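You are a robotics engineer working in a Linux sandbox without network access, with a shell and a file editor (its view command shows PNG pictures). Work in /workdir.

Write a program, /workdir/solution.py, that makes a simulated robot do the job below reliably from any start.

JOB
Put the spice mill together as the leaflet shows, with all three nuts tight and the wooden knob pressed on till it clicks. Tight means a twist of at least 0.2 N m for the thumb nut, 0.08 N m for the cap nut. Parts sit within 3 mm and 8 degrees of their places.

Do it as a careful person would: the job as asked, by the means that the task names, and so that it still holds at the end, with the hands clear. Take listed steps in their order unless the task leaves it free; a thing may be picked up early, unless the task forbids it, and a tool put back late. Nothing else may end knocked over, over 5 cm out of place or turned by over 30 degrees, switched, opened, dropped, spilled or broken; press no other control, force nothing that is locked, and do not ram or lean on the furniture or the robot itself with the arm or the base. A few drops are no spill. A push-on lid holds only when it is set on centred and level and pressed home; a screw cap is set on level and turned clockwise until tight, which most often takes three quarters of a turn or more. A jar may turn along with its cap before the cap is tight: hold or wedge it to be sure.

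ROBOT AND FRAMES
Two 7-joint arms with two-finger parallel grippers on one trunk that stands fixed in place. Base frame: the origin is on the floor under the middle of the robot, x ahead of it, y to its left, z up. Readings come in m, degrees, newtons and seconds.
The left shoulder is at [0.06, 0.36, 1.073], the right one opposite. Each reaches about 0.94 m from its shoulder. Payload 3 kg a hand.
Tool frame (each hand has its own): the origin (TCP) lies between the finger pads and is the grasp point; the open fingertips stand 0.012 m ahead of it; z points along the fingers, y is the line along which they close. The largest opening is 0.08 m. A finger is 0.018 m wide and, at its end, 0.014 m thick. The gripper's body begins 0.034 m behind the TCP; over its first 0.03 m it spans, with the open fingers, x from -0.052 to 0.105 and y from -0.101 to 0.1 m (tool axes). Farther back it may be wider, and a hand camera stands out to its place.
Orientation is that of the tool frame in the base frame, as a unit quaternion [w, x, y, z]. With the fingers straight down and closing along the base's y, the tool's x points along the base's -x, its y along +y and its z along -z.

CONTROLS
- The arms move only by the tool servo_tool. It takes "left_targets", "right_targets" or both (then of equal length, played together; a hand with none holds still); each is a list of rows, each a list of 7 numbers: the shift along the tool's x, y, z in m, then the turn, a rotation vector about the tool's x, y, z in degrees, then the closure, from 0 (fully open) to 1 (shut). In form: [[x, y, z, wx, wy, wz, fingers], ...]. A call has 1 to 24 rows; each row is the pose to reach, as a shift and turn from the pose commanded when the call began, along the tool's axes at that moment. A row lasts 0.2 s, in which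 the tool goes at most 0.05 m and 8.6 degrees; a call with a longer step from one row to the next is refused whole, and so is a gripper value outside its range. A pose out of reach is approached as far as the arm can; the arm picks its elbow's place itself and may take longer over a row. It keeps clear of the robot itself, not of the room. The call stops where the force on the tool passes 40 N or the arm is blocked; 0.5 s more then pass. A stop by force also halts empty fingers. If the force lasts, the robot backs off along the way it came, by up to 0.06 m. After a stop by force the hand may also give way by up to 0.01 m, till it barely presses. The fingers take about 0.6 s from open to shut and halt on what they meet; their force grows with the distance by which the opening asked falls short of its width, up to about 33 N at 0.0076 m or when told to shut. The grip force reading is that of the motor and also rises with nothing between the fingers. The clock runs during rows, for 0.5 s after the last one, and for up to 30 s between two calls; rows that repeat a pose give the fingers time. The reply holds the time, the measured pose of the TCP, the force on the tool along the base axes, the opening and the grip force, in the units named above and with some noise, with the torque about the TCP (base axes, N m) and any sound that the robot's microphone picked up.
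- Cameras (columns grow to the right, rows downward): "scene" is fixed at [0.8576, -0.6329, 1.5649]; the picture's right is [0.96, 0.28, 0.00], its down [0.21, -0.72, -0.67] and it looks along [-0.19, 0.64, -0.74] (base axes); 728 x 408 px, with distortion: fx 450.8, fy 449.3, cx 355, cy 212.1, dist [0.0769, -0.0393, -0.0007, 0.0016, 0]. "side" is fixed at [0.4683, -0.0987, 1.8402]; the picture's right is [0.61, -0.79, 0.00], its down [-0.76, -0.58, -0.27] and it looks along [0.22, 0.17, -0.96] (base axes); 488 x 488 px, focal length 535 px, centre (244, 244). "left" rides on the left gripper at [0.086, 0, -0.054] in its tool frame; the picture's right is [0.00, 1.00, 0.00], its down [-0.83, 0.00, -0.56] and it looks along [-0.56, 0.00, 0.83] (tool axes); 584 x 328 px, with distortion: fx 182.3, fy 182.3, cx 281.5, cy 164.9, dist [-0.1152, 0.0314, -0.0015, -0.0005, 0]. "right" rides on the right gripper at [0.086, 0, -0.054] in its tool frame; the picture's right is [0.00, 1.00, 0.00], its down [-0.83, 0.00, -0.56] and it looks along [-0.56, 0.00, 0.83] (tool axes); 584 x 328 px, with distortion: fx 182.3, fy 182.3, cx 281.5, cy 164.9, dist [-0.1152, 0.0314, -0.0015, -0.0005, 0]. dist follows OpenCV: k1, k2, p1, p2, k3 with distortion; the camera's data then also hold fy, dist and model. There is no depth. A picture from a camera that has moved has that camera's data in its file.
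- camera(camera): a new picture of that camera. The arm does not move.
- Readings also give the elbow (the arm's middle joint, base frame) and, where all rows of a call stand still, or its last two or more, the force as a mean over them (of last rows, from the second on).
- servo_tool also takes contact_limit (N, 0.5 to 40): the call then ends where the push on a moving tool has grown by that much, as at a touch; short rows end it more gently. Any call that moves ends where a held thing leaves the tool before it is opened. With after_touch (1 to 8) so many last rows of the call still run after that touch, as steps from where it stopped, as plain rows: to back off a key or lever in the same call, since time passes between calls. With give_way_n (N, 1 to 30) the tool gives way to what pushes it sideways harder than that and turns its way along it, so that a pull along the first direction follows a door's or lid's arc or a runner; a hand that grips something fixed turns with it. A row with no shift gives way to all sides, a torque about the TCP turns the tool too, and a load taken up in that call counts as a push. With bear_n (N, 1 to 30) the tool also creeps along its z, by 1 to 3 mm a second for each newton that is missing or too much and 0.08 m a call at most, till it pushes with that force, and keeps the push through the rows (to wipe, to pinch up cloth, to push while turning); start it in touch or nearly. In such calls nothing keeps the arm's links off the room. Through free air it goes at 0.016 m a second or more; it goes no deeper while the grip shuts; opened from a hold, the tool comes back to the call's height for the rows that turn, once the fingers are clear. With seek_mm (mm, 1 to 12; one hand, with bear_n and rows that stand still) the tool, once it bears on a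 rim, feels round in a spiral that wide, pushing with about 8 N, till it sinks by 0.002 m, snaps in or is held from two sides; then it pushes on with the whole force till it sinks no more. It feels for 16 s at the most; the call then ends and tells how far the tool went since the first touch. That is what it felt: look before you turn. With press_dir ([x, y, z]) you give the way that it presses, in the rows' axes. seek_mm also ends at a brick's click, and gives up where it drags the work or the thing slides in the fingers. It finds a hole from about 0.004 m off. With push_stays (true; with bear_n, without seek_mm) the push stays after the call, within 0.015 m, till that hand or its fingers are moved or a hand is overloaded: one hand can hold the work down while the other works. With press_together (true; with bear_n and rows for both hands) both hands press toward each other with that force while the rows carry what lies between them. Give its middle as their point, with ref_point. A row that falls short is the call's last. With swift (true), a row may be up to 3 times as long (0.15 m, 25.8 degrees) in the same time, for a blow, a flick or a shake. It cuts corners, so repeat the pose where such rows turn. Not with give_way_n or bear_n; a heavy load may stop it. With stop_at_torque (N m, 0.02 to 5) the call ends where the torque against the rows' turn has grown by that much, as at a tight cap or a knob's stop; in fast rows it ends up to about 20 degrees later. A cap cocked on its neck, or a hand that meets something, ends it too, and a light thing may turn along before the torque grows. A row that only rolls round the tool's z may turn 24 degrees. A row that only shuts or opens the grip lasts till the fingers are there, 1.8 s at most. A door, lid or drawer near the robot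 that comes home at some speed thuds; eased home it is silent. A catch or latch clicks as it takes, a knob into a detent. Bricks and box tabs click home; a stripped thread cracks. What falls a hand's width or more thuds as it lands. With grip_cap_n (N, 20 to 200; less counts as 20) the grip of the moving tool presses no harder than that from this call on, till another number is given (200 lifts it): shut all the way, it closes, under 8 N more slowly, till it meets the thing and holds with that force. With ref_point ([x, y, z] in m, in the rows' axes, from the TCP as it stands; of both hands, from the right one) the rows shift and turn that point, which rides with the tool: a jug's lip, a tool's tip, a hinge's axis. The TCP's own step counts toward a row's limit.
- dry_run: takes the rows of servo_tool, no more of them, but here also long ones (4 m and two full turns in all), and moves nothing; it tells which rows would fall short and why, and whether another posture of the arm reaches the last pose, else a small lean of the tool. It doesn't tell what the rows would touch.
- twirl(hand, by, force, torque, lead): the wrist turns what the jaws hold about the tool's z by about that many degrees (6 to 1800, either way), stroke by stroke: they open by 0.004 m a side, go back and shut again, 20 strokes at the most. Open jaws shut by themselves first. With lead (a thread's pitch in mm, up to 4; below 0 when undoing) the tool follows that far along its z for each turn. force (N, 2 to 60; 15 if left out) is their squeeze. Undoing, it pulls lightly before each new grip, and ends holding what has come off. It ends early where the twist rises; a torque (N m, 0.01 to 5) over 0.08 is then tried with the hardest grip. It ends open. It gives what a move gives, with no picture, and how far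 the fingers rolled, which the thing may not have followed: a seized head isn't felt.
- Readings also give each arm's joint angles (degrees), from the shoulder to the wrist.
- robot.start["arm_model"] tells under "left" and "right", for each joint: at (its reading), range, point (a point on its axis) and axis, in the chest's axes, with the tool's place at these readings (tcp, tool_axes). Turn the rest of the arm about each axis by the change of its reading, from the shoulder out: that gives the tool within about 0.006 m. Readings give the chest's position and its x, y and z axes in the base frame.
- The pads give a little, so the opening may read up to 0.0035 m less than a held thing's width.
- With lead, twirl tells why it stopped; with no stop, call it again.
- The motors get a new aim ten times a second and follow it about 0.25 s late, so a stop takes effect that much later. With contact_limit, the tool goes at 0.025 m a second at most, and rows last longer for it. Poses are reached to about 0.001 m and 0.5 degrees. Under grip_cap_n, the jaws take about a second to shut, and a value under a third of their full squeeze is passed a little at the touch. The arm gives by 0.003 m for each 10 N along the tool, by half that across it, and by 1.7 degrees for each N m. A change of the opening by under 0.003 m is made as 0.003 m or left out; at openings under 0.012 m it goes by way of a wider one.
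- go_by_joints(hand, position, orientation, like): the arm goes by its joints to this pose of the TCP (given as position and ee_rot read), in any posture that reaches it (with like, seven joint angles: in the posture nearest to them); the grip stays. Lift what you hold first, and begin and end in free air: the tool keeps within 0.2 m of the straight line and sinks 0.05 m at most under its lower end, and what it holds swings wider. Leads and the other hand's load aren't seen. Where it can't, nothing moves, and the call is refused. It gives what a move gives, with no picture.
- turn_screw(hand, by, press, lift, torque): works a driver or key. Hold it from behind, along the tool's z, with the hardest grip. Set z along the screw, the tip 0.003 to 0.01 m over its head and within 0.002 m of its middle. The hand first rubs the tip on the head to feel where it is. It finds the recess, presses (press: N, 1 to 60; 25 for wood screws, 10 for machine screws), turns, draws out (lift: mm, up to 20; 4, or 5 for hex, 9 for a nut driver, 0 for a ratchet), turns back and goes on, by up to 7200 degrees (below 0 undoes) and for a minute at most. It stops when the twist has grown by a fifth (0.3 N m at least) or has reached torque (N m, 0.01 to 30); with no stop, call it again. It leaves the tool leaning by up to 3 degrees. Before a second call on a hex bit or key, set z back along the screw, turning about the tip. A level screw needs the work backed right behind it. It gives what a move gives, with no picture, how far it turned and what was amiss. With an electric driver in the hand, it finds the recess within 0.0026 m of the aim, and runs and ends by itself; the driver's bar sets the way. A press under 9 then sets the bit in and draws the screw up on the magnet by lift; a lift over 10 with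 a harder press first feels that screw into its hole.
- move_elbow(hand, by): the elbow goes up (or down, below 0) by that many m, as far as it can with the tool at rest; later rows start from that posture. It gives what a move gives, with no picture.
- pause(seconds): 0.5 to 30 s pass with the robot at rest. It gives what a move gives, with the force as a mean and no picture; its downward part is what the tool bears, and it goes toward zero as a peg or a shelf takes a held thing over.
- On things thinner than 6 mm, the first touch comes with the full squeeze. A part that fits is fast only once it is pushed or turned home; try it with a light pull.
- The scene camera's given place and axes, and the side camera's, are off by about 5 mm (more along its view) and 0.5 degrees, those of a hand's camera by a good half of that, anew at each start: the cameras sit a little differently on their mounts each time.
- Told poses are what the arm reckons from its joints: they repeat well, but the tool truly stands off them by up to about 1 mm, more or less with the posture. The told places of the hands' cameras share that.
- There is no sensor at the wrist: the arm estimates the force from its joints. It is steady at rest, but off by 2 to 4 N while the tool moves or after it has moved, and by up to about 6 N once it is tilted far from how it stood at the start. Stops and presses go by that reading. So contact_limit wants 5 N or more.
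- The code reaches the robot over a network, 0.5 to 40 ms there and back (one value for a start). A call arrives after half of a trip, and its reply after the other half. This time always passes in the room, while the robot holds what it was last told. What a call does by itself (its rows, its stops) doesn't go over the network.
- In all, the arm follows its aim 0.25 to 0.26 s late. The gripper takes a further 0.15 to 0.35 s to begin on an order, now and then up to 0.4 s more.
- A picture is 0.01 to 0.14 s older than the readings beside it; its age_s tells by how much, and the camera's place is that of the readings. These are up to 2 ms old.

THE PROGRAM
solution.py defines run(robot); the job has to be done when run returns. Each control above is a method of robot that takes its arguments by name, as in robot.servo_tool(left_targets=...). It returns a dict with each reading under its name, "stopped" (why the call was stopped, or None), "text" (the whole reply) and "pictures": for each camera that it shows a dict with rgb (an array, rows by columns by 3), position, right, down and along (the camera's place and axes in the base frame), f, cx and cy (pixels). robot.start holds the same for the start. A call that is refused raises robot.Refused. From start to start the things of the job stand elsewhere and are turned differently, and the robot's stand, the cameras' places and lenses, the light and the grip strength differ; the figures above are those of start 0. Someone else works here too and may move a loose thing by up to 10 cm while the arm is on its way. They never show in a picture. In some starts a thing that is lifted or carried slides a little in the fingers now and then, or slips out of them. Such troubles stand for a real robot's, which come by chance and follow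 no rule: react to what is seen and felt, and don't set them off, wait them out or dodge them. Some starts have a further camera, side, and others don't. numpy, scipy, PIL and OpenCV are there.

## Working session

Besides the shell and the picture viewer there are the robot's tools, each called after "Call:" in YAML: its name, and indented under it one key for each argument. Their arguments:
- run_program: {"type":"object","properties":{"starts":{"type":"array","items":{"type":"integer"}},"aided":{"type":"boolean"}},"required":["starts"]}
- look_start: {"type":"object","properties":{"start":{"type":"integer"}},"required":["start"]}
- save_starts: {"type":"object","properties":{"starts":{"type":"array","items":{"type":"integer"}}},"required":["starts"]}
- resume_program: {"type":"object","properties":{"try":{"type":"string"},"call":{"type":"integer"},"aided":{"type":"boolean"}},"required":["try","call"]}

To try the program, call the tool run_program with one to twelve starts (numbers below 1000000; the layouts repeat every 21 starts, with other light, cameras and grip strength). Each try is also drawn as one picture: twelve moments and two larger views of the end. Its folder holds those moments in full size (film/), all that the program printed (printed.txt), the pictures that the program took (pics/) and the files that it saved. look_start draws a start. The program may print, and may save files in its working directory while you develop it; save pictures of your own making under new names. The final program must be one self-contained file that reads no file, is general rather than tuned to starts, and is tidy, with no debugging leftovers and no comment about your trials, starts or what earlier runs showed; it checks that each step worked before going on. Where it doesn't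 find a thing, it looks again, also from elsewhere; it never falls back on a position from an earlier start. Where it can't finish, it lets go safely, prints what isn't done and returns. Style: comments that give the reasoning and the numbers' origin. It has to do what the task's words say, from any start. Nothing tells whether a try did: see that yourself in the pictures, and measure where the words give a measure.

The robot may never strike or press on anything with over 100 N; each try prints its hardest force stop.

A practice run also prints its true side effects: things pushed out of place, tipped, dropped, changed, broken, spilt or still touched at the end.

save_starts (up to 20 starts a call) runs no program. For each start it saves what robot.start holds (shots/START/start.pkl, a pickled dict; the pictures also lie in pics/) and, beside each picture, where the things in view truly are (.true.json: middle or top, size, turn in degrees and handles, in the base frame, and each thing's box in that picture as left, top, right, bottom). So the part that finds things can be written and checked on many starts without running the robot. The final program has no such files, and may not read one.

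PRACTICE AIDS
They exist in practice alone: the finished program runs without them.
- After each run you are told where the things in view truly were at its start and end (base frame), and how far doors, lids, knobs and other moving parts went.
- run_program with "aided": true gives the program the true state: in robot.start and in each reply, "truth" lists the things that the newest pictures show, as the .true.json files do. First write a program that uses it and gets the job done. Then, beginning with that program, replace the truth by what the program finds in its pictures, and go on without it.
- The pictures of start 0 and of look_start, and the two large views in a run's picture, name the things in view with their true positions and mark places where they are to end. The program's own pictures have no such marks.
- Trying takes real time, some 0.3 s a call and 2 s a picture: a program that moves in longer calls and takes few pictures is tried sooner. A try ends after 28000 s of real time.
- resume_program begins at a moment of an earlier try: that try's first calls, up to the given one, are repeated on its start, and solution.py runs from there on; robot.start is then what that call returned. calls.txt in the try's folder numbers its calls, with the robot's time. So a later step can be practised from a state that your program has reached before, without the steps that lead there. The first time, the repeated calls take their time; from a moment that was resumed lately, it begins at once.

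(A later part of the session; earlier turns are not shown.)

```bash
cd /workdir && cat src/a_geom.py src/b_models.py src/c_view.py
```

```text
import itertools
from functools import cached_property

import cv2
import numpy as np
from scipy.ndimage import binary_fill_holes, map_coordinates, maximum_filter
from scipy.optimize import least_squares
from scipy.spatial import Delaunay, cKDTree
from scipy.spatial.transform import Rotation

# Lengths are millimetres and angles degrees throughout; only class Arm speaks metres to the robot.
X, Y, Z = np.eye(3)


def turn(axis, degrees):
    return Rotation.from_rotvec(np.asarray(axis, float) * degrees, degrees=True).as_matrix()


def heading(degrees):
    return np.array([np.cos(np.radians(degrees)), np.sin(np.radians(degrees)), 0.0])


def bearing(vector):
    return float(np.degrees(np.arctan2(vector[1], vector[0])))


def wrap(degrees, period=360.0):
    return (degrees + period / 2) % period - period / 2


def flat(vector):
    return float(np.hypot(vector[0], vector[1]))


def unit(vectors):
    return vectors / (np.linalg.norm(vectors, axis=-1, keepdims=True) + 1e-12)


class Pose:
    """A rigid placement: rotation R and origin p."""

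    def __init__(self, p=(0, 0, 0), R=np.eye(3)):
        self.p, self.R = np.array(p, float), np.array(R, float)

    @staticmethod
    def upright(p, yaw=0.0):
        return Pose(p, turn(Z, yaw))

    def __matmul__(self, other):
        return Pose(self.p + self.R @ other.p, self.R @ other.R)

    def __call__(self, points):
        return np.asarray(points, float) @ self.R.T + self.p

    def inverse(self):
        return Pose(-self.R.T @ self.p, self.R.T)

    def shifted(self, by):
        return Pose(self.p + by, self.R)

    def turned(self, axis, degrees, about=None):
        about, R = self.p if about is None else about, turn(axis, degrees)
        return Pose(about + R @ (self.p - about), R @ self.R)

    def angle_to(self, other):
        return float(np.degrees(Rotation.from_matrix(self.R.T @ other.R).magnitude()))

    def toward(self, other, share):
        spin = Rotation.from_matrix(self.R.T @ other.R).as_rotvec() * share
        return Pose(self.p + (other.p - self.p) * share, self.R @ Rotation.from_rotvec(spin).as_matrix())

    @property
    def yaw(self):
        return bearing(self.R[:, 0])

    @property
    def lean(self):
        return float(np.degrees(np.arccos(np.clip(self.R[2, 2], -1, 1))))


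class Round:
    """An upright cylinder or cone from z0 to z1, of diameter d0 below and d1 above."""

    def __init__(self, d0, z0, z1, d1=None, at=(0, 0), cut=False):
        self.r0, self.r1 = d0 / 2, (d0 if d1 is None else d1) / 2
        self.z0, self.z1, self.at, self.cut = z0, z1, np.array([*at, 0.0]), cut

    def depth(self, points):
        """How far points lie outside (below 0: inside), roughly."""
        z = points[..., 2]
        radius = self.r0 + (self.r1 - self.r0) * np.clip((z - self.z0) / (self.z1 - self.z0), 0, 1)
        out = np.hypot(points[..., 0] - self.at[0], points[..., 1] - self.at[1]) - radius
        return np.maximum(out, np.maximum(self.z0 - z, z - self.z1))

    def creases(self, step):
        for radius, z in ((self.r0, self.z0), (self.r1, self.z1)):
            angle = np.linspace(0, 2 * np.pi, max(12, int(2 * np.pi * radius / step)), endpoint=False)
            out = np.c_[np.cos(angle), np.sin(angle), 0 * angle]
            yield self.at + out * radius + Z * z, np.cross(Z, out)

    def outlines(self, eye, step):
        """The two lines along which sight rays from eye graze the side."""
        eye = eye - self.at
        radius = self.r0 + (self.r1 - self.r0) * (eye[2] - self.z0) / (self.z1 - self.z0)
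        if abs(radius) < flat(eye):
            for side in (-1, 1):
                out = heading(bearing(eye) + side * np.degrees(np.arccos(radius / flat(eye))))
                yield segment(self.at + out * self.r0 + Z * self.z0, self.at + out * self.r1 + Z * self.z1, step)


class Prism:
    """An upright prism over a convex polygon whose corners run anticlockwise."""

    def __init__(self, corners, z0, z1, cut=False):
        self.corners, self.z0, self.z1, self.cut = np.array(corners, float), z0, z1, cut
        along = unit(np.roll(self.corners, -1, 0) - self.corners)
        self.normals = np.c_[along[:, 1], -along[:, 0]]
        self.offsets = (self.normals * self.corners).sum(1)

    def depth(self, points):
        out = np.maximum(self.z0 - points[..., 2], points[..., 2] - self.z1)
        for (nx, ny), offset in zip(self.normals, self.offsets):
            out = np.maximum(out, points[..., 0] * nx + points[..., 1] * ny - offset)
        return out

    def creases(self, step):
        for a, b in zip(self.corners, np.roll(self.corners, -1, 0)):
            yield segment([*a, self.z0], [*b, self.z0], step)
            yield segment([*a, self.z1], [*b, self.z1], step)
            yield segment([*a, self.z0], [*a, self.z1], step)

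    def outlines(self, eye, step):
        return ()


def segment(a, b, step):
    a, b = np.array(a, float), np.array(b, float)
    count = max(2, int(np.linalg.norm(b - a) / step))
    return a + np.outer((np.arange(count) + 0.5) / count, b - a), np.tile(unit(b - a), (count, 1))


def box(x0, x1, y0, y1, z0, z1, cut=False):
    return Prism([(x0, y0), (x1, y0), (x1, y1), (x0, y1)], z0, z1, cut)


def hexagon(across_flats, z0, z1, cut=False):
    """A hexagon with two flats facing along x, as on all keyed parts of the mill."""
    return Prism([heading(30 + 60 * k)[:2] * across_flats / np.sqrt(3) for k in range(6)], z0, z1, cut)


class Shape:
    """A solid made by adding and cutting pieces in turn, with the edges that a camera can see on it."""

    def __init__(self, *pieces, step=1.2):
        self.pieces, self.step = pieces, step
        points, tangents = (np.vstack(c) for c in zip(*(c for p in pieces for c in p.creases(step))))
        # The share of a small circle round an edge that lies in the solid tells a sharp crease from
        # a shallow one, and both from lines that are buried or in the air.
        a = unit(np.cross(tangents, [0.3, 0.2, 1.0]))
        angle = (np.arange(24)[:, None, None] + 0.37) * np.pi / 12
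        ring = points + 0.3 * (a * np.cos(angle) + np.cross(tangents, a) * np.sin(angle))
        share = (self.depth(ring) < 0).mean(0)
        real = (share > 0.05) & (share < 0.95) & (abs(share - 0.5) > 0.03)
        self.points, self.tangents, self.sharp = points[real], tangents[real], abs(share[real] - 0.5) > 0.15
        self.low, self.high = self.points.min(0), self.points.max(0)
        self.radius = float(np.hypot(*self.points[:, :2].T).max())
        # Points 4 mm apart all over the surface, and across its openings.
        grid = np.stack(np.meshgrid(*(np.arange(a - 1, b + 3, 4.0) for a, b in zip(self.low, self.high))), -1).reshape(-1, 3)
        grid = grid[abs(self.depth(grid)) <= 2]
        slope = unit(np.stack([self.depth(grid + 0.05 * e) - self.depth(grid - 0.05 * e) for e in (X, Y, Z)], 1))
        self.skin = np.vstack([grid - slope * self.depth(grid)[:, None], self.points[::2]])

    def depth(self, points):
        out = np.full(points.shape[:-1], 1e6)
        for piece in self.pieces:
            out = np.maximum(out, -piece.depth(points)) if piece.cut else np.minimum(out, piece.depth(points))
        return out

    @cached_property
    def corners(self):
        """For each added piece, points whose hull it is."""
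        return [np.vstack([line for line, _ in piece.creases(self.step)]) for piece in self.pieces if not piece.cut]

    @cached_property
    def walls(self):
        """The skin without the points that lie across openings."""
        return self.skin[(self.depth(self.skin + np.array(list(itertools.product((-0.4, 0.4), repeat=3)))[:, None]) < 0).any(0)]

    @cached_property
    def middle(self):
        """The centre of gravity."""
        grid = self.low + (self.high - self.low) * (np.indices((40, 40, 40)).reshape(3, -1).T + 0.5) / 40
        return grid[self.depth(grid) < 0].mean(0)

    def blocks(self, points, eye, margin=-0.12):
        """Whether the solid, grown by margin, stands between each of points and eye."""
        rays = unit(eye - points) + 1e-9
        ends = (np.stack([self.low - 2 - margin, self.high + 2 + margin])[:, None] - points) / rays
        near = np.maximum(ends.min(0).max(1), 0.5)
        far = np.minimum(ends.max(0).min(1), np.linalg.norm(eye - points, axis=1))
        blocked, crossing = np.zeros(len(points), bool), far > near
        steps = near[crossing] + (far - near)[crossing] * np.linspace(0, 1, 48)[:, None] ** 1.7
        blocked[crossing] = (self.depth(points[crossing] + steps[..., None] * rays[crossing]) < margin).any(0)
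        return blocked

    def edges(self, eye):
        """Points and tangents of the sharp creases and the outlines that are seen from eye."""
        behind = self.points + unit(self.points - eye) * np.array([0.5, 1.5])[:, None, None]
        wanted = self.sharp | (self.depth(behind) > 0).all(0)
        points, tangents = [self.points[wanted]], [self.tangents[wanted]]
        for piece in self.pieces:
            if not piece.cut:
                for line, along in piece.outlines(eye, self.step):
                    bare = abs(self.depth(line)) < 0.05
                    points.append(line[bare])
                    tangents.append(along[bare])
        points, tangents = np.vstack(points), np.vstack(tangents)
        seen = ~self.blocks(points, eye)
        return points[seen], tangents[seen]


def rests(shape, period):
    """The ways in which shape can lie on a table, least tilted first, as poses with its middle over the origin."""
    found, points = [], shape.points - shape.middle
    for toward in range(0, min(period, 271), 90):
        turns = [turn(Y, tilt) @ turn(Z, -toward) for tilt in range(-8, 189)]
        height = np.array([-(points @ R[2]).min() for R in turns])
        # A rest is a least height of the middle, which a tilt of 8 degrees either way raises by a hundredth or more.
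        found += [Pose(Z * height[i] - turns[i] @ shape.middle, turns[i]) for i in range(8, 189)
                  if height[i] == height[i - 8:i + 9].min() and min(height[i - 8], height[i + 8]) > 1.011 * height[i]]
    found.sort(key=lambda rest: rest.lean)
    return [rest for i, rest in enumerate(found) if all(rest.R[2] @ other.R[2] < 0.97 for other in found[:i])]


def lathe(*profile):
    """Pieces of a turned body from (diameter, height) pairs, bottom to top."""
    return [Round(d0, z0, z1, d1) for (d0, z0), (d1, z1) in zip(profile, profile[1:]) if z1 > z0]


def bore(diameter, z0, z1, top=None, at=(0, 0)):
    return Round(diameter, z0 - 0.01, z1 + 0.01, top, at, cut=True)


TABLE = 740.0
STUDS = (-50.0, 50.0)
CASE = Shape(box(-74.5, 74.5, -64.5, 64.5, 0, 14), box(-63, 63, -52, 52, 14, 84),
             box(-27.9, 27.9, -52.01, 40, 14, 52.6, cut=True), Round(62, 84, 93), hexagon(46.1, 84, 93.01, cut=True),
             bore(34, 60, 84), Round(16, 60, 80), bore(10, 60, 80),
             *(Round(d, z0, z1, at=(x, 0)) for x in STUDS for d, z0, z1 in ((11.8, 84, 140), (5.6, 140, 160))), step=2)
HOLDER = Shape(box(-30, 30, -30, 30, 0, 26), bore(10, 7, 26), step=1.5)
SHAFT = Shape(Round(9.4, 0, 19), Round(16, 19, 23), Round(10.8, 23, 40.6), Round(9.4, 40.6, 110.5),
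              Round(8.5, 110.5, 120.8), Round(5.6, 120.8, 130.5))
SHAFT_TOP = Shape(Round(9.4, 106, 110.5), hexagon(7.9, 110.5, 120.8), Round(5.6, 120.8, 130.5), step=0.4)
DRAWER = Shape(box(-26, 26, 0, 83, 0, 36), box(-22.7, 22.7, 3.5, 80.2, 1.5, 36.01, cut=True),
               box(-29.5, 29.5, -8.8, 0, 0, 43), box(-7.9, 7.9, -25.5, -16.2, 19, 24), step=2)
CONE = Shape(Round(29, 0, 24, 20.5), hexagon(10.6, -0.01, 24.01, cut=True), step=0.8)
RING = Shape(hexagon(44.6, 0, 21.3), bore(34.4, 0, 21.3, 33.3))
HOPPER = Shape(Round(59.6, 0, 12), Round(59.6, 12, 41.7, 82.3), bore(53.4, 12, 41.7, 76.1), bore(40.7, 0, 12), step=2)
BRIDGE = Shape(box(-62.8, 62.8, -13, 13, 0, 10), bore(17, 0, 10), *(bore(7.2, 0, 10, at=(x, 0)) for x in STUDS))
BUSH = Shape(Round(15.5, 0, 10), Round(23.8, 10, 20), bore(10.1, 0, 20))
NUT = Shape(Round(15.5, 0, 5), Round(26.8, 5, 15), bore(6.4, 0, 15))
SPACER = Shape(Round(27.8, 0, 12), bore(10.4, 0, 12))
CRANK = Shape(Round(24.3, 0, 10), box(0, 85, -6.2, 6.2, 0, 8.3), Round(19.5, 0, 10, at=(85, 0)),
              Round(5.5, 10, 26, at=(85, 0)), hexagon(8.6, -0.01, 10.01, cut=True))
CAP = Shape(*lathe((26.2, 0), (26.2, 16), (21.6, 19.3), (10, 21)))
KNOB = Shape(*lathe((18.8, 0), (18.8, 17), (25.8, 21.5), (25.8, 30.5), (21, 32.5), (12, 34)))
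LEAFLET, LEAFLET_LEAN = Shape(box(-210, 210, 0, 4, 0, 306), step=5), 30

FINGER = Shape(box(-9, 9, 0, 14.5, -9, 12), box(-10, 10, 2, 20, -22, -6), box(-11, 11, 6, 27, -36, -18), step=3)
PALM = Shape(box(-20, 20, -101, 101, -60, -34), step=8)
CAMERA = Pose([86, 0, -54], np.c_[[0, 1, 0], [-0.8271, 0, -0.5621], [-0.5621, 0, 0.8271]])


def hand_pieces(width):
    return [(PALM, Pose()), (FINGER, Pose(Y * width / 2)), (FINGER, Pose.upright(-Y * width / 2, 180))]


def grown(mask, pixels):
    return cv2.dilate(mask, cv2.getStructuringElement(cv2.MORPH_ELLIPSE, (2 * pixels + 1,) * 2))


class View:
    """One picture with its camera. mount corrects the told place of the camera; tool and width say where the hand was."""

    def __init__(self, picture, mount=None, tool=None, width=0.0):
        self.rgb = np.asarray(picture["rgb"], np.float32)
        left, _, right = np.linalg.svd(np.c_[picture["right"], picture["down"], picture["along"]])
        self.told = Pose(np.asarray(picture["position"]) * 1000, left @ right)
        self.camera = self.told @ (mount or Pose())
        self.focal = np.array([picture["f"], picture.get("fy", picture["f"])], float)
        self.centre = np.array([picture["cx"], picture["cy"]], float)
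        self.dist = np.array(picture.get("dist", np.zeros(5)), float)
        self.tool, self.width = tool, width
        self.smooth = cv2.GaussianBlur(self.rgb, (0, 0), 0.6)

    def project(self, points, camera=None):
        local = (camera or self.camera).inverse()(points)
        x, y = (local[..., i] / np.maximum(local[..., 2], 1.0) for i in (0, 1))
        k1, k2, p1, p2, k3 = self.dist
        r2 = np.minimum(x * x + y * y, 6.0)  # the lens polynomial holds only within the picture
        scale = 1 + r2 * (k1 + r2 * (k2 + r2 * k3))
        bent = np.stack([x * scale + 2 * p1 * x * y + p2 * (r2 + 2 * x * x),
                         y * scale + 2 * p2 * x * y + p1 * (r2 + 2 * y * y)], -1)
        return bent * self.focal + self.centre

    def shows(self, points, hiding=(), border=4):
        """Which points lie in the picture, clear of the hand and of the (shape, pose) pairs in hiding."""
        pixel = self.project(points)
        ok = (pixel > border).all(-1) & (pixel < np.array(self.rgb.shape[1::-1]) - 1 - border).all(-1)
        if self.tool is not None:
            hiding = [*hiding, *((shape, self.tool @ pose) for shape, pose in hand_pieces(self.width))]
        for shape, pose in hiding:
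            local = pose.inverse()
            ok[ok] = ~shape.blocks(local(points[ok]), local(self.camera.p), margin=1.0)
        return ok

    def worth(self, points):
        """Near and steep views tell most about things on the table; 1 is straight down from 300 mm."""
        rays = self.camera.p - points
        return (300 * rays[..., 2] / (rays ** 2).sum(-1)) ** 2

    def silhouette(self, shape, pose):
        mask = np.zeros(self.rgb.shape[:2], np.uint8)
        for corners in shape.corners:
            pixels = np.clip(self.project(pose(corners)), -3000, 3000)
            cv2.fillConvexPoly(mask, cv2.convexHull(np.rint(pixels * 8).astype(np.int32)), 1, shift=3)
        return mask

    def uncovered(self, hiding):
        """1 where the picture shows neither the hand nor one of the (shape, pose) pairs in hiding."""
        hand = [(shape, self.tool @ pose) for shape, pose in hand_pieces(self.width)]
        return 1 - np.float32(grown(np.max([self.silhouette(*thing) for thing in (*hand, *hiding)], axis=0), 1))

    @cached_property
    def tones(self):
        """Each pixel's hue, saturation and brightness against the table, which is the brightest large surface."""
        least = self.smooth.min(2)
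        low, high = np.percentile(least, (70, 95))
        white = np.median(self.smooth[(least >= low) & (least <= high)], axis=0)
        rgb = np.float32(self.smooth * white.mean() / white)
        hsv = cv2.cvtColor(rgb, cv2.COLOR_RGB2HSV)
        # Closing wipes out dark parts, up to 45 pixels wide, and keeps the arms' broad shadows.
        table = cv2.morphologyEx(cv2.medianBlur(np.uint8(np.clip(rgb.min(2), 0, 255)), 9), cv2.MORPH_CLOSE, np.ones((45, 45), np.uint8))
        return hsv[..., 0], hsv[..., 1], rgb.mean(2) / (cv2.blur(np.float32(table), (15, 15)) + 1)

    def colours(self, pixels):
        return np.stack([map_coordinates(self.smooth[..., c], [pixels[..., 1], pixels[..., 0]], order=1, mode="nearest")
                         for c in range(3)], -1)


class Trace:
    """The edges of a shape as one view should show them, with the picture's contrast across each."""

    STEP = 0.5  # pixels between samples across an edge

    def __init__(self, view, shape, pose, span, hiding=()):
        points, tangents = shape.edges(pose.inverse()(view.camera.p))
        seen = view.shows(pose(points), hiding)
        points, tangents = points[seen], tangents[seen]
        pixels = view.project(pose(points))
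        along = view.project(pose(points + tangents)) - pixels
        # An edge that points at the camera has no direction in the picture.
        broad = np.linalg.norm(along, axis=1) * np.linalg.norm(pose(points) - view.camera.p, axis=1) > 0.25 * view.focal[0]
        self.view, self.points, self.pixels, along = view, points[broad], pixels[broad], unit(along[broad])
        self.normals = np.c_[-along[:, 1], along[:, 0]]
        self.offsets = np.arange(-span, span + 0.01, self.STEP)
        across = np.arange(-span - 0.5, span + 0.51, self.STEP)[:, None] * self.normals[:, None]
        colour = sum(view.colours((self.pixels + side * along)[:, None] + across) for side in (-0.9, 0, 0.9)) / 3
        # Contrast counts relative to brightness, so that edges in the shade weigh as much as lit ones.
        level = colour.mean((1, 2))[:, None] + 40
        self.contrast = np.linalg.norm(colour[:, 2:] - colour[:, :-2], axis=2) / level

    def shift(self, pose, camera=None):
        """How many pixels each edge moves across itself when the shape takes another pose."""
        return ((self.view.project(pose(self.points), camera) - self.pixels) * self.normals).sum(1)

    def support(self, shifts):
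        """The summed edge evidence, at most 1 a point, for each row of shifts."""
        index = np.rint((shifts - self.offsets[0]) / self.STEP).astype(int)
        inside = (index >= 0) & (index < len(self.offsets))
        evidence = self.contrast / (self.contrast + 0.12)
        return (evidence[np.arange(len(self.points)), np.clip(index, 0, len(self.offsets) - 1)] * inside).sum(-1)

    def peaks(self, spread):
        """The offset of the likeliest real edge for each point, and a weight that is 0 where there is none."""
        c, rows = self.contrast, np.arange(len(self.points))
        is_peak = (c[:, 1:-1] >= c[:, :-2]) & (c[:, 1:-1] > c[:, 2:])
        merit = is_peak * c[:, 1:-1] * np.exp(-0.5 * (self.offsets[1:-1] / spread) ** 2)
        best = merit.argmax(1) + 1
        before, top, after = c[rows, best - 1], c[rows, best], c[rows, best + 1]
        found = self.offsets[best] + self.STEP * 0.5 * (before - after) / np.minimum(before - 2 * top + after, -1e-9)
        weight = (merit.max(1) > 0) * np.clip((top - 0.03) / 0.15, 0, 1)
        return np.where(weight > 0, found, 0.0), weight


def displaced(pose, freedoms, amounts):
    """pose moved by amounts along freedoms: ("slide", direction, reach) or ("spin", axis, reach, centre)."""
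    moved = pose
    for (kind, axis, _, *centre), amount in zip(freedoms, amounts):
        moved = moved.shifted(axis * amount) if kind == "slide" else moved.turned(axis, amount, *centre)
    return moved


def on_top(reach, yaw_reach=None):
    """The freedoms of a thing that stands upright."""
    return [("slide", X, reach), ("slide", Y, reach)] + ([] if yaw_reach is None else [("spin", Z, yaw_reach)])


def fit(views, shape, pose, freedoms, hiding=()):
    """Fit shape to the edges in views, starting from pose.

    Each freedom is first searched on a grid as far as its reach, then all are refined together.
    Returns the pose and the share of the expected edges that were found within a pixel of it.
    """
    def linear(traces):
        return [np.stack([t.shift(displaced(pose, freedoms, 0.1 * e)) / 0.1 for e in np.eye(len(freedoms))], 1) for t in traces]

    def trace(span):
        return [t for t in (Trace(v, shape, pose, span, hiding) for v in views) if len(t.points) > 5]

    reach = np.array([f[2] for f in freedoms], float)
    traces = trace(3)
    if traces and reach.any():
        rates = np.max([np.percentile(abs(j), 90, axis=0) for j in linear(traces)], axis=0)
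        traces = trace(min(30, int(np.linalg.norm(rates * reach)) + 2))
        # One grid step moves the edges by about a pixel.
        axes = [np.linspace(-r, r, 2 * min(int(np.ceil(r * rate)), 10) + 1) for r, rate in zip(reach, rates)]
        grid = np.array(list(itertools.product(*axes)))
        score = sum(np.concatenate([t.support(part @ j.T) for part in np.array_split(grid, len(grid) // 500 + 1)])
                    for t, j in zip(traces, linear(traces)))
        pose = displaced(pose, freedoms, grid[np.argmax(score)])
    quality = 0.0
    for spread in (1.5, 1.0, 0.8):
        traces = trace(3)
        if not traces:
            return pose, 0.0
        slopes = np.vstack(linear(traces))
        found, weight = (np.concatenate(c) for c in zip(*(t.peaks(spread) for t in traces)))
        amounts = np.zeros(len(freedoms))
        for _ in range(6):
            w = weight / (1 + ((found - slopes @ amounts) / (0.5 * spread)) ** 2)
            amounts = np.linalg.solve((slopes.T * w) @ slopes + 0.05 * np.eye(len(freedoms)), (slopes.T * w) @ found)
        pose = displaced(pose, freedoms, amounts)
        quality = float(((abs(found - slopes @ amounts) < 1.0) * np.minimum(1, 3 * weight)).mean())
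    return pose, quality


def fit_best(view, shape, guesses, freedoms, hiding=()):
    """The best of the fits from several guesses. Faint edges, such as a hexagon's, are matched only from close by."""
    return max((fit([view], shape, guess, freedoms, hiding) for guess in guesses), key=lambda found: found[1])


def fit_mount(views, mount, shape, pose, spreads):
    """Where a hand's camera truly sits, from views of one standing shape; edges are sought within each of spreads in turn.

    Returns the mount (the true camera in the told camera's axes), the shape's pose and the share of edges found.
    """
    for view in views:
        view.camera = view.told @ mount

    def moved(amounts):
        step = Pose(amounts[:3], Rotation.from_rotvec(amounts[3:6], degrees=True).as_matrix())
        return mount @ step, displaced(pose, on_top(0, 0), amounts[6:])

    for spread in spreads:
        traces = [Trace(view, shape, pose, int(2 * spread) + 2) for view in views]
        traces = [trace for trace in traces if len(trace.points) > 5]
        found, weight = (np.concatenate(c) for c in zip(*(t.peaks(spread) for t in traces)))

        def misses(amounts):
            camera, place = moved(amounts)
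            return weight * (np.concatenate([t.shift(place, t.view.told @ camera) for t in traces]) - found)

        best = least_squares(misses, np.zeros(9), loss="cauchy", f_scale=0.5 * spread)
        mount, pose = moved(best.x)
        for view in views:
            view.camera = view.told @ mount
    return mount, pose, float(((abs(best.fun) < 1) * np.minimum(1, 3 * weight)).mean())
```

```bash
cd /workdir && cat src/d_arm.py src/e_plan.py
```

```text
def pointing(toward, tilt=0.0, roll=0.0):
    """The tool's axes with its camera side toward a bearing, and the fingers tilted from straight down that way."""
    return turn(Z, toward) @ turn(Y, -tilt) @ np.diag([1.0, -1.0, -1.0]) @ turn(X, roll)


def stretch(shoulder, pose):
    """How far the wrist must be from the shoulder: it lies 207 mm behind the TCP and 88 mm off the tool's axis."""
    arm = pose.p - pose.R[:, 2] * 207 - shoulder
    along = arm @ pose.R[:, 2]
    return float(np.hypot(along, np.sqrt(max(arm @ arm - along ** 2, 0)) - 88))


class Arm:
    """One arm. Every move is planned from the measured pose, so errors don't add up."""

    def __init__(self, robot, name):
        self.robot, self.name, self.side = robot, name, 1 if name == "left" else -1
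        self.shoulder = np.array([60.0, 360.0 * self.side, 1073.0])
        self.reply, self.mount = robot.start, Pose()
        self.model = robot.start["arm_model"][name]
        self.load, self.held, self.girth = None, None, 0.0  # the part in the fingers, its pose in the tool's axes, and its width
        self.closure, self.heard = float(np.clip(1 - self.width / 80, 0, 1)), ""
        self.stalls = 0  # how often it has run into its joints' stops during the step in hand

    def read(self, key):
        return self.reply[f"{self.name}_{key}"]

    @property
    def pose(self):
        w, x, y, z = self.read("ee_rot")
        return Pose(np.array(self.read("position")) * 1000, Rotation.from_quat([x, y, z, w]).as_matrix())

    @property
    def width(self):
        return self.read("gripper_width") * 1000

    @property
    def lost(self):
        """Whether the load has left the jaws: they are shut (the hopper's wall reads 3 mm) or on something else."""
        return self.load is not None and (self.width < 1.5 or abs(self.width - self.girth) > max(3, 0.15 * self.girth))

    @property
    def short(self):
        """Whether the last move ended at a limit of the arm."""
        return any("out of reach" in key for key in self.reply)

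    def rows(self, poses):
        here, rows, last = self.pose.inverse(), [], np.zeros(3)
        for step in (here @ pose for pose in poses):
            # Past half a turn the rotation vector has to grow on, not flip over.
            spin = Rotation.from_matrix(step.R).as_rotvec(degrees=True)
            last = min(spin, spin - 360 * unit(spin), key=lambda option: np.linalg.norm(option - last))
            rows.append([*map(float, step.p / 1000), *map(float, last), self.closure])
        return rows

    def servo(self, rows, **options):
        self.reply = self.robot.servo_tool(**{f"{self.name}_targets": rows}, **options)
        self.closure = rows[-1][6]
        self.heard += str(self.reply.get("heard", ""))
        return not self.reply["stopped"] and not self.short

    def play(self, poses, **options):
        """Follow poses; False if the arm was stopped or fell short."""
        return all(self.servo(self.rows(poses[i:i + 24]), **options) for i in range(0, len(poses), 24))

    def winding(self, pose):
        """The bearing of the tool's x, counted so that the wrist's dead zone is never crossed."""
        middle = bearing(pose.p - self.shoulder) + 132 * self.side
        return middle + wrap(bearing(pose.R[:, 1]) + 90 - middle)

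    def between(self, a, b, step=35.0, swing=7.0):
        """Poses from a to b, the TCP in a straight line and the wrist turning the way that it can."""
        spin = self.winding(b) - self.winding(a)
        unspun = b.turned(Z, -spin)
        count = int(max(1, np.ceil(np.linalg.norm(b.p - a.p) / step), np.ceil(np.hypot(spin, a.angle_to(unspun)) / swing)))
        return [a.toward(unspun, k / count).turned(Z, spin * k / count) for k in range(1, count + 1)]

    def drawn_in(self, a, b, step=25.0, swing=6.0):
        """The poses between a and b, drawn in toward the shoulder where a turning wrist would be out of reach."""
        limit = max(705, stretch(self.shoulder, a), stretch(self.shoulder, b)) + 1
        poses = []
        for pose in self.between(a, b, step, swing):
            while stretch(self.shoulder, pose) > limit:
                pose = pose.shifted(-2 * heading(bearing(pose.p - self.shoulder)))
            poses.append(pose)
        return poses

    def move(self, *goals, step=25.0, **options):
        """Go through goals; False if the arm was stopped or fell short."""
        return all(self.play(self.drawn_in(self.pose, goal, step), **options) for goal in goals)

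    def settle(self, goal, within=0.6):
        """Go to goal, and take up what the servo leaves over."""
        for _ in range(3):
            if np.linalg.norm(self.pose.p - goal.p) < within and self.pose.angle_to(goal) < 0.3:
                break
            if not self.move(goal, step=5, contact_limit=10):
                break

    def withdraw(self, by):
        """Draw the hand slowly out of a tight place. A finger that rubs on something is given three tries to get by."""
        goal = self.pose.shifted(by)
        return any(self.move(goal, step=5, contact_limit=10) for _ in range(3))

    def can(self, *goals):
        """Whether the joints allow the way through goals from the posture that the arm has now."""
        stations = [self.pose, *goals]
        poses = [pose for a, b in zip(stations, goals) for pose in self.drawn_in(a, b, step=150, swing=30)]
        reply = self.robot.dry_run(**{f"{self.name}_targets": self.rows(poses[:24])})
        return not any("fall short" in key for key in reply)

    def tool_at(self, joints):
        """The tool's pose at these joint angles."""
        chain, model = Pose(Z * self.shoulder[2]), self.model
        for angle, at, point, axis in zip(joints, model["at"], np.array(model["point"]) * 1000, model["axis"]):
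            chain = chain @ Pose().turned(unit(np.array(axis)), angle - at, point)
        return chain @ Pose(np.array(model["tcp"]) * 1000, Rotation.from_matrix(np.transpose(model["tool_axes"])).as_matrix())

    def posture(self, tool):
        """Joint angles that reach tool with the elbow up and the forearm little rolled, or None if there are none."""
        def misses(joints):
            miss = tool.inverse() @ self.tool_at(joints)
            return [*miss.p, *(3 * Rotation.from_matrix(miss.R).as_rotvec(degrees=True)), joints[2] / 50, joints[4] / 100]

        out = bearing(tool.p - self.shoulder)
        low, high = np.transpose(self.model["range"]) + [[4], [-4]]
        first = np.clip([-out * self.side, 45, 0, 85, 0, 30, (self.winding(tool) - out) * self.side - 180], low + 1, high - 1)
        best = least_squares(misses, first, bounds=(low, high), ftol=1e-3)
        return best.x if np.linalg.norm(best.fun[:6]) < 1 else None

    def unwind(self, goal):
        """Go to goal by the joints, into a plain posture; False if the robot finds no way."""
        joints, (x, y, z, w) = self.posture(goal), Rotation.from_matrix(goal.R).as_quat()
        try:
            self.reply = self.robot.go_by_joints(hand=self.name, position=(goal.p / 1000).tolist(), orientation=[float(c) for c in (w, x, y, z)],
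                                                 **({} if joints is None else {"like": joints.tolist()}))
        except self.robot.Refused:
            return False
        return True

    def fingers(self, width, **options):
        self.servo([[0.0] * 6 + [float(np.clip(1 - width / 80, 0, 1))]], **options)

    def look(self):
        picture = self.robot.camera(camera=self.name)["pictures"][self.name]
        return View(picture, self.mount, self.pose, self.width)


class Hold:
    """A way to hold a part: the tool's pose in the part's axes, the part's width there, and the turns
    about the part's own axis at which the same hold can be taken. cost ranks it among the others."""

    def __init__(self, tool, width, turns, cost):
        self.tool, self.width, self.turns, self.cost = tool, width, turns, cost


ALL_ROUND = range(0, 360, 10)


def pinches(width, point, tilts, turns=ALL_ROUND, toward=0, cost=0.0):
    """Holds with upright pads and the TCP at point. The first tilt is the best."""
    return [Hold(Pose(point, pointing(toward, tilt)), width, turns, cost + abs(tilt - tilts[0]) / 15) for tilt in tilts]


class Part:
    """One thing on the table. period is the turn after which it looks the same (10 stands for round) and seat
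    its place in the case's axes. Counted from that place upward, it begins to go over the shaft or a stud
    at entry, can last catch on something at ledge, and is let go at short. girths tell where it can be pinched
    when it has fallen over: a point, the line of the pinch (None: across its axis) and the width there."""

    def __init__(self, name, shape, material, period, seat=None, entry=0, ledge=0, short=0, holds=(), girths=()):
        self.name, self.shape, self.material, self.period = name, shape, material, period
        self.seat = None if seat is None else Pose(seat)
        self.entry, self.ledge, self.short = entry, ledge, short
        self.holds, self.spare_holds, self.girths = holds, (), girths
        self.reversible = shape in (RING, BRIDGE, SPACER)  # the same either way up
        self.pose, self.taken_from, self.turned = None, None, 0.0
        self.seated, self.astray = False, False  # astray: it may have fallen over

    @property
    def tipped(self):
        return self.pose.lean > 12

    @cached_property
    def rests(self):
        return [rest for rest in rests(self.shape, self.period) if rest.lean < 170 or not self.reversible]

    @cached_property
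    def props(self):
        """How a long part may come to lie on its neighbours: with one end raised, or level on something as high as the holder."""
        sloping = [self.rests[0].turned(Y, slope) for slope in (-22, -14, -7, 7, 14, 22)]
        props = [pose.shifted(-Z * pose(self.shape.points)[:, 2].min()) for pose in sloping] + [self.rests[0].shifted(Z * 25)]
        return props if self.shape in (SHAFT, BRIDGE, CRANK) else []


def make_parts():
    """All things, the large and plainly coloured ones first: in this order they are looked for."""
    # At a tilt of 35 degrees the hand's camera looks straight down, past the held part onto its seat.
    # A tilted fingertip's lowest corner lies 15 mm under the TCP; the heights keep it 1.5 mm or more over the table
    # and over what lies round the seat. Cone and ring go 80 mm down the shaft, which passes the palm at 42 degrees.
    tilts, along_bar = (35, 45, 25, 15), (10, 0, 20, 30, 40, -10, -20)
    # The hopper is wider than the jaws, so they take its wall, which leans by 21 degrees, at the rim.
    rim = [Hold(Pose([-38.5, 0, 38.9], turn(Y, -21) @ pointing(side, 38)), 4.0, ALL_ROUND, 0) for side in (-90, 90)]
    bar = [hold for x in (-28, 0, 28) for hold in pinches(26, (x, 0, 16.7), along_bar, (0, 180))]
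    # The crank's hub turns in the fingers until it lies flat on them, at 30 degrees to its arm.
    hub = pinches(23.4, (0, 0, 16.7), along_bar, (-30, 30, 150, 210)) + pinches(25.5, (0, 0, 16.7), along_bar, (0, 180), cost=3)

    def girths(level, width, height):
        return [((0, 0, level), None, width), ((0, 0, height / 2), Z, height)]

    def thumb_nut(name, stud):
        return Part(name, NUT, "brass", 10, (stud, 0, 150), 10, 10, 6, pinches(26.8, (0, 0, 19), (*tilts, 0)), girths(10, 26.8, 15))

    parts = [Part("case", CASE, "dark wood", 360), Part("leaflet", LEAFLET, None, 360),
             Part("hopper", HOPPER, "brass", 10, (0, 0, 97), 95, 8, 0, rim, [((0, 0, 5), None, 60)]),
             Part("holder", HOLDER, "pale wood", 90),
             Part("shaft", SHAFT, "rod", 10, (0, 0, 60.5), 20, 20, 0, pinches(9.4, (0, 0, 100), tilts),
                  [((0, 0, level), None, 9.4) for level in (98, 62, 8)]),
             Part("drawer", DRAWER, "pale wood", 360, (0, -52, 14), 0, 0, 0, pinches(59, (0, -4.5, 30), (45, 35), [0], 90),
                  [((0, 41, 14), X, 52), ((0, 12, 24), X, 52), ((0, 81.5, 30), Y, 3.5)]),
             Part("bridge", BRIDGE, "iron", 180, (0, 0, 140), 52, 20, 0, bar),
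             Part("crank", CRANK, "red", 360, (0, 0, 172), 20, 9, 0, hub, [((85, 0, 22), X, 5.5)]),
             Part("spacer", SPACER, "blue", 10, (0, 0, 160), 32, 11, 0, pinches(27.8, (0, 0, 17), tilts), girths(6, 27.8, 12)),
             Part("ring", RING, "steel", 60, (0, 0, 84), 108, 9, 0, pinches(44.6, (0, -6, 26), (42, 50), range(0, 360, 60), 90), girths(10.6, 48, 21.3)),
             Part("bush", BUSH, "bronze", 10, (0, 0, 140), 52, 10, 0, pinches(23.4, (0, 0, 26.5), tilts), [*girths(15, 23.4, 20), ((0, 0, 4), None, 15.5)]),
             thumb_nut("thumb nut", STUDS[0]), thumb_nut("second thumb nut", STUDS[1]),
             # The crank's far end gives by 10 mm under a light push, so the knob goes below its seat.
             Part("knob", KNOB, "pale wood", 10, (85, 0, 182), 16, 5, -5, pinches(25.8, (0, 0, 33), tilts), girths(26, 25.8, 34)),
             Part("cap nut", CAP, "iron", 10, (0, 0, 182), 10, 10, 6, pinches(26.2, (0, 0, 19), (*tilts, 0)), girths(8, 26.2, 21)),
             # Held low on its taper, the cone is let go on the shaft's hexagon and slides the rest of the way.
             Part("cone", CONE, "steel", 60, (0, 0, 84), 108, 17, 6, pinches(25.5, (-6, 0, 21), (42, 50), range(0, 360, 5)), girths(9, 26, 24))]
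    parts = {part.name: part for part in parts}
    parts["crank"].spare_holds = [hold for toward in range(0, 360, 30) for hold in pinches(5.9, (85, 0, 27), (35, 45), [0], toward)]
    parts["drawer"].spare_holds = [hold for toward in (90, 270) for y in (25, 70) for hold in pinches(52, (0, y, 31), (20, 0, 40), [0], toward)]
    return parts


def fallen_holds(part, pose):
    """The holds on a part that has fallen over and lies at pose. The pad's middle is at a girth or, near the table, its lowest corner."""
    holds, axis, walls = [], pose.R[:, 2], pose(part.shape.walls)
    for point, line, width in part.girths if pose.lean > 12 else ():
        if line is not None:
            lines = [pose.R @ line] * int(abs(pose.R[2] @ line) < 0.4)
        else:
            lines = [np.cross(Z, axis)] if flat(axis) > 0.5 else [heading(angle) for angle in range(0, 180, 15)]
        # Beyond these tilts the camera or the housing opposite it meets the table.
        for across, side, tilt in itertools.product(lines, (-90, 90), (-30, -15, 0, 20, 35, 50)):
            R, corner = pointing(bearing(across) + side, tilt), np.array([-9 * np.sign(tilt), 0, 12])
            inward = np.array([0, 0, 4]) - corner
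            on_pad = corner + inward * min(1, (pose(point)[2] - TABLE - 1.5) / (R @ inward)[2])
            tool = Pose(pose(point) - R @ on_pad, R)
            # The pads must not overlap a shoulder that is wider than the girth.
            x, y, z = abs(tool.inverse()(walls) - Z * 1.5).T
            if not ((x < 9) & (z < 10.5) & (y > width / 2 + 2) & (y < opening_for(width) / 2)).any():
                holds.append(Hold(pose.inverse() @ tool, width, [0], 0))
    return holds


def on_edge(point, R):
    """The tool's pose with axes R that has the lowest edge of the tilted fingertips at point."""
    return Pose(point - R @ [-9, 0, 12], R)


def hand_boxes(opening):
    """The hand as boxes (lowest and highest corner) in the tool's axes; the fingertips come first."""
    half = opening / 2
    fingers = [((-x, half, z0), (x, half + y, z1)) for x, y, z0, z1 in
               ((9, 14, -9, 12), (9.5, 17.5, -14, -9), (10, 21.5, -19, -14), (11, 26, -36, -19))]
    boxes = [box for low, high in fingers for box in ((low, high), ((low[0], -high[1], low[2]), (high[0], -low[1], high[2])))]
    return np.array(boxes + [((-17, -101, -70), (17, 101, -34)), ((-32, -103, -110), (32, 103, -70)),  # palm
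                             ((-53, -35, -95), (-17, 35, -44)),  # the housing opposite the camera
                             ((17, -16, -80), (80, 16, -65)), ((78, -14, -80), (106, 14, -46)),  # camera
                             ((-50, -50, -260), (50, 50, -110))], float)  # wrist


def hand_points(tool, opening):
    """Points at most 5 mm apart in as much of the hand as is low enough to meet a part on the table."""
    grids = [np.meshgrid(*(np.linspace(a, b, int((b - a) / 5) + 2) for a, b in zip(*box))) for box in hand_boxes(opening)]
    points = tool(np.vstack([np.stack(grid, -1).reshape(-1, 3) for grid in grids]))
    return points[points[:, 2] < TABLE + 50]


def gap(pose, boxes, cloud, within=25.0):
    """The least distance, up to within, between boxes that stand at pose and the points of cloud."""
    points = pose.inverse()(cloud)
    points = points[((points > boxes[:, 0].min(0) - within) & (points < boxes[:, 1].max(0) + within)).all(1)]
    for low, high in boxes if len(points) else ():
        outside = np.maximum(np.maximum(low - points, points - high), 0)
        within = min(within, float(np.sqrt(np.einsum("ij,ij->i", outside, outside).min())))
    return within


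def wrist_of(arm, tool):
    back = arm.shoulder - tool.p
    return tool.p - tool.R[:, 2] * 207 + 88 * unit(back - tool.R[:, 2] * (back @ tool.R[:, 2]))


def wrist_gap(arm, tool, cloud):
    """The wrist's joints fill a ball of 75 mm, and the forearm joins them from the side, up to 125 mm from its middle."""
    wrist = wrist_of(arm, tool)
    side = 70 * unit(np.cross(wrist - arm.shoulder, Z))
    return min(float(np.linalg.norm(cloud - middle, axis=1).min(initial=500.0)) - radius
               for middle, radius in ((wrist, 75), (wrist + side, 55), (wrist - side, 55)))


def headroom(tool, boxes):
    """How far the lowest corner of boxes, which stand at tool, is over the table."""
    return tool(np.stack([np.where(corner, boxes[:, 1], boxes[:, 0]) for corner in itertools.product((0, 1), repeat=3)]))[..., 2].min() - TABLE


def room(arm, tool, opening, cloud, way=Z):
    """The least gap between the hand and the points of cloud or the table, as it comes to tool from along way."""
    boxes = hand_boxes(opening)
    cloud = cloud[np.hypot(*(cloud - tool.p)[:, :2].T) < 330]
    gaps = [gap(tool.shifted(way * lift), boxes, cloud, 10) for lift in (0, 8, 20, 40, 70, 110)]
    # The fingertips are meant to come within 1.5 mm of the table.
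    tips = np.inf if headroom(tool, boxes[:8]) > 0.5 else 0
    return min(tips, headroom(tool, boxes[8:]), wrist_gap(arm, tool, cloud), *gaps)


def wrist_bend(arm, tool):
    """Roughly the sixth joint's angle with the elbow up, from the upper arm's 327 mm and the forearm's 393 mm."""
    out = heading(bearing(tool.p - arm.shoulder))
    wrist = wrist_of(arm, tool) - arm.shoulder
    span = np.linalg.norm(wrist)
    inner = np.arccos(np.clip((393 ** 2 + span ** 2 - 327 ** 2) / (2 * 393 * span), -1, 1))
    return 78 + np.degrees(np.arcsin(wrist[2] / span) - inner - np.arctan2(tool.R[:, 2] @ out, -tool.R[2, 2]))


def strain(arm, tool):
    """How ill a pose suits the arm; infinite where it is out of reach, near the wrist's dead zone or too far from upright."""
    length = max(stretch(arm.shoulder, tool.shifted(Z * lift)) for lift in (0, 60))
    twist = (arm.winding(tool) - bearing(tool.p - arm.shoulder)) * arm.side
    if length > 714 or not -35 < twist < 290 or tool.lean < 118 or abs(tool.R[2, 1]) > 0.5:
        return np.inf
    # The sixth joint ends at -33 degrees. At 0 the wrist is straight, and may flip over and wind up to its stops;
    # fingers that point down, or to the arm's own side, keep it bent.
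    bend = wrist_bend(arm, tool)
    aside = np.degrees(np.arcsin(tool.R[:, 2] @ heading(bearing(tool.p - arm.shoulder) + 90 * arm.side)))
    risk = max(18 - max(bend, aside), 0) / 8 + max(-18 - bend, 0) / 6
    return max(length - 690, 0) / 10 + abs(twist - 15) / 60 + risk + arm.stalls * (2 * risk + 2)


def effort(arm, tool, opening, cloud, way=Z, wanted=7.0):
    """The cost of bringing the hand to tool: its strain, and each millimetre of room that is lacking."""
    cost = strain(arm, tool)
    if cost < np.inf:
        free = room(arm, tool, opening, cloud, way)
        cost += max(wanted - free, 0) if free > 1.2 else np.inf
    return cost


class Plan:
    """One move of a part: the arm, the tool's pose in the part's axes, the jaws' width and where the part goes."""

    def __init__(self, cost, arm, grip, width, goal):
        self.cost, self.arm, self.grip, self.width, self.goal = cost, arm, grip, width, goal


def opening_for(width):
    return min(80.0, width + 16)


def approach(pose, tool):
    """The way back from a grip on a part at pose. Fingers come straight down to what stands, and along their own line to what has fallen."""
    return -tool.R[:, 2] if pose.lean > 12 else Z


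def grips(arms, part, pose, cloud, holds):
    """The holds that can be taken on part at pose, as {(arm, hold): {turn: cost}}."""
    def cost(arm, hold, angle):
        tool, opening = pose @ Pose.upright((0, 0, 0), angle) @ hold.tool, opening_for(hold.width)
        way = approach(pose, tool)
        total = effort(arm, tool, opening, cloud, way)
        if way is not Z and total < np.inf:
            own = pose(part.shape.walls)
            if room(arm, tool, opening, own, way) < 1.2 or effort(arm, tool.shifted(way * 48), opening, np.vstack([cloud, own])) == np.inf:
                return np.inf
        return total

    holds = [hold for hold in holds if gap(hold.tool, hand_boxes(0)[8:], part.shape.walls) > 3]
    found = {(arm, hold): {angle: cost(arm, hold, angle) for angle in hold.turns} for arm in arms for hold in holds}
    found = {key: {angle: cost for angle, cost in costs.items() if cost < np.inf} for key, costs in found.items()}
    return {key: costs for key, costs in found.items() if costs}


def plans(part, takes, goal, cloud, way=Z):
    """The moves that bring part from one of the grips in takes to goal, or to a pose that looks like it; best first."""
    found = []
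    for (arm, hold), costs in takes.items():
        placing = {}
        for (angle, cost), spin in itertools.product(costs.items(), range(0, 360, part.period)):
            total = (angle + spin) % 360
            if total not in placing:
                placing[total] = effort(arm, goal @ Pose.upright((0, 0, 0), total) @ hold.tool, hold.width + 5, cloud, way, 5.0)
            if placing[total] < np.inf:
                found.append((cost + placing[total] + hold.cost, arm, hold, angle, spin))
    found.sort(key=lambda option: option[0])
    return [Plan(cost, arm, Pose.upright((0, 0, 0), angle) @ hold.tool, hold.width, goal.turned(Z, spin))
            for cost, arm, hold, angle, spin in found[:200]]
```

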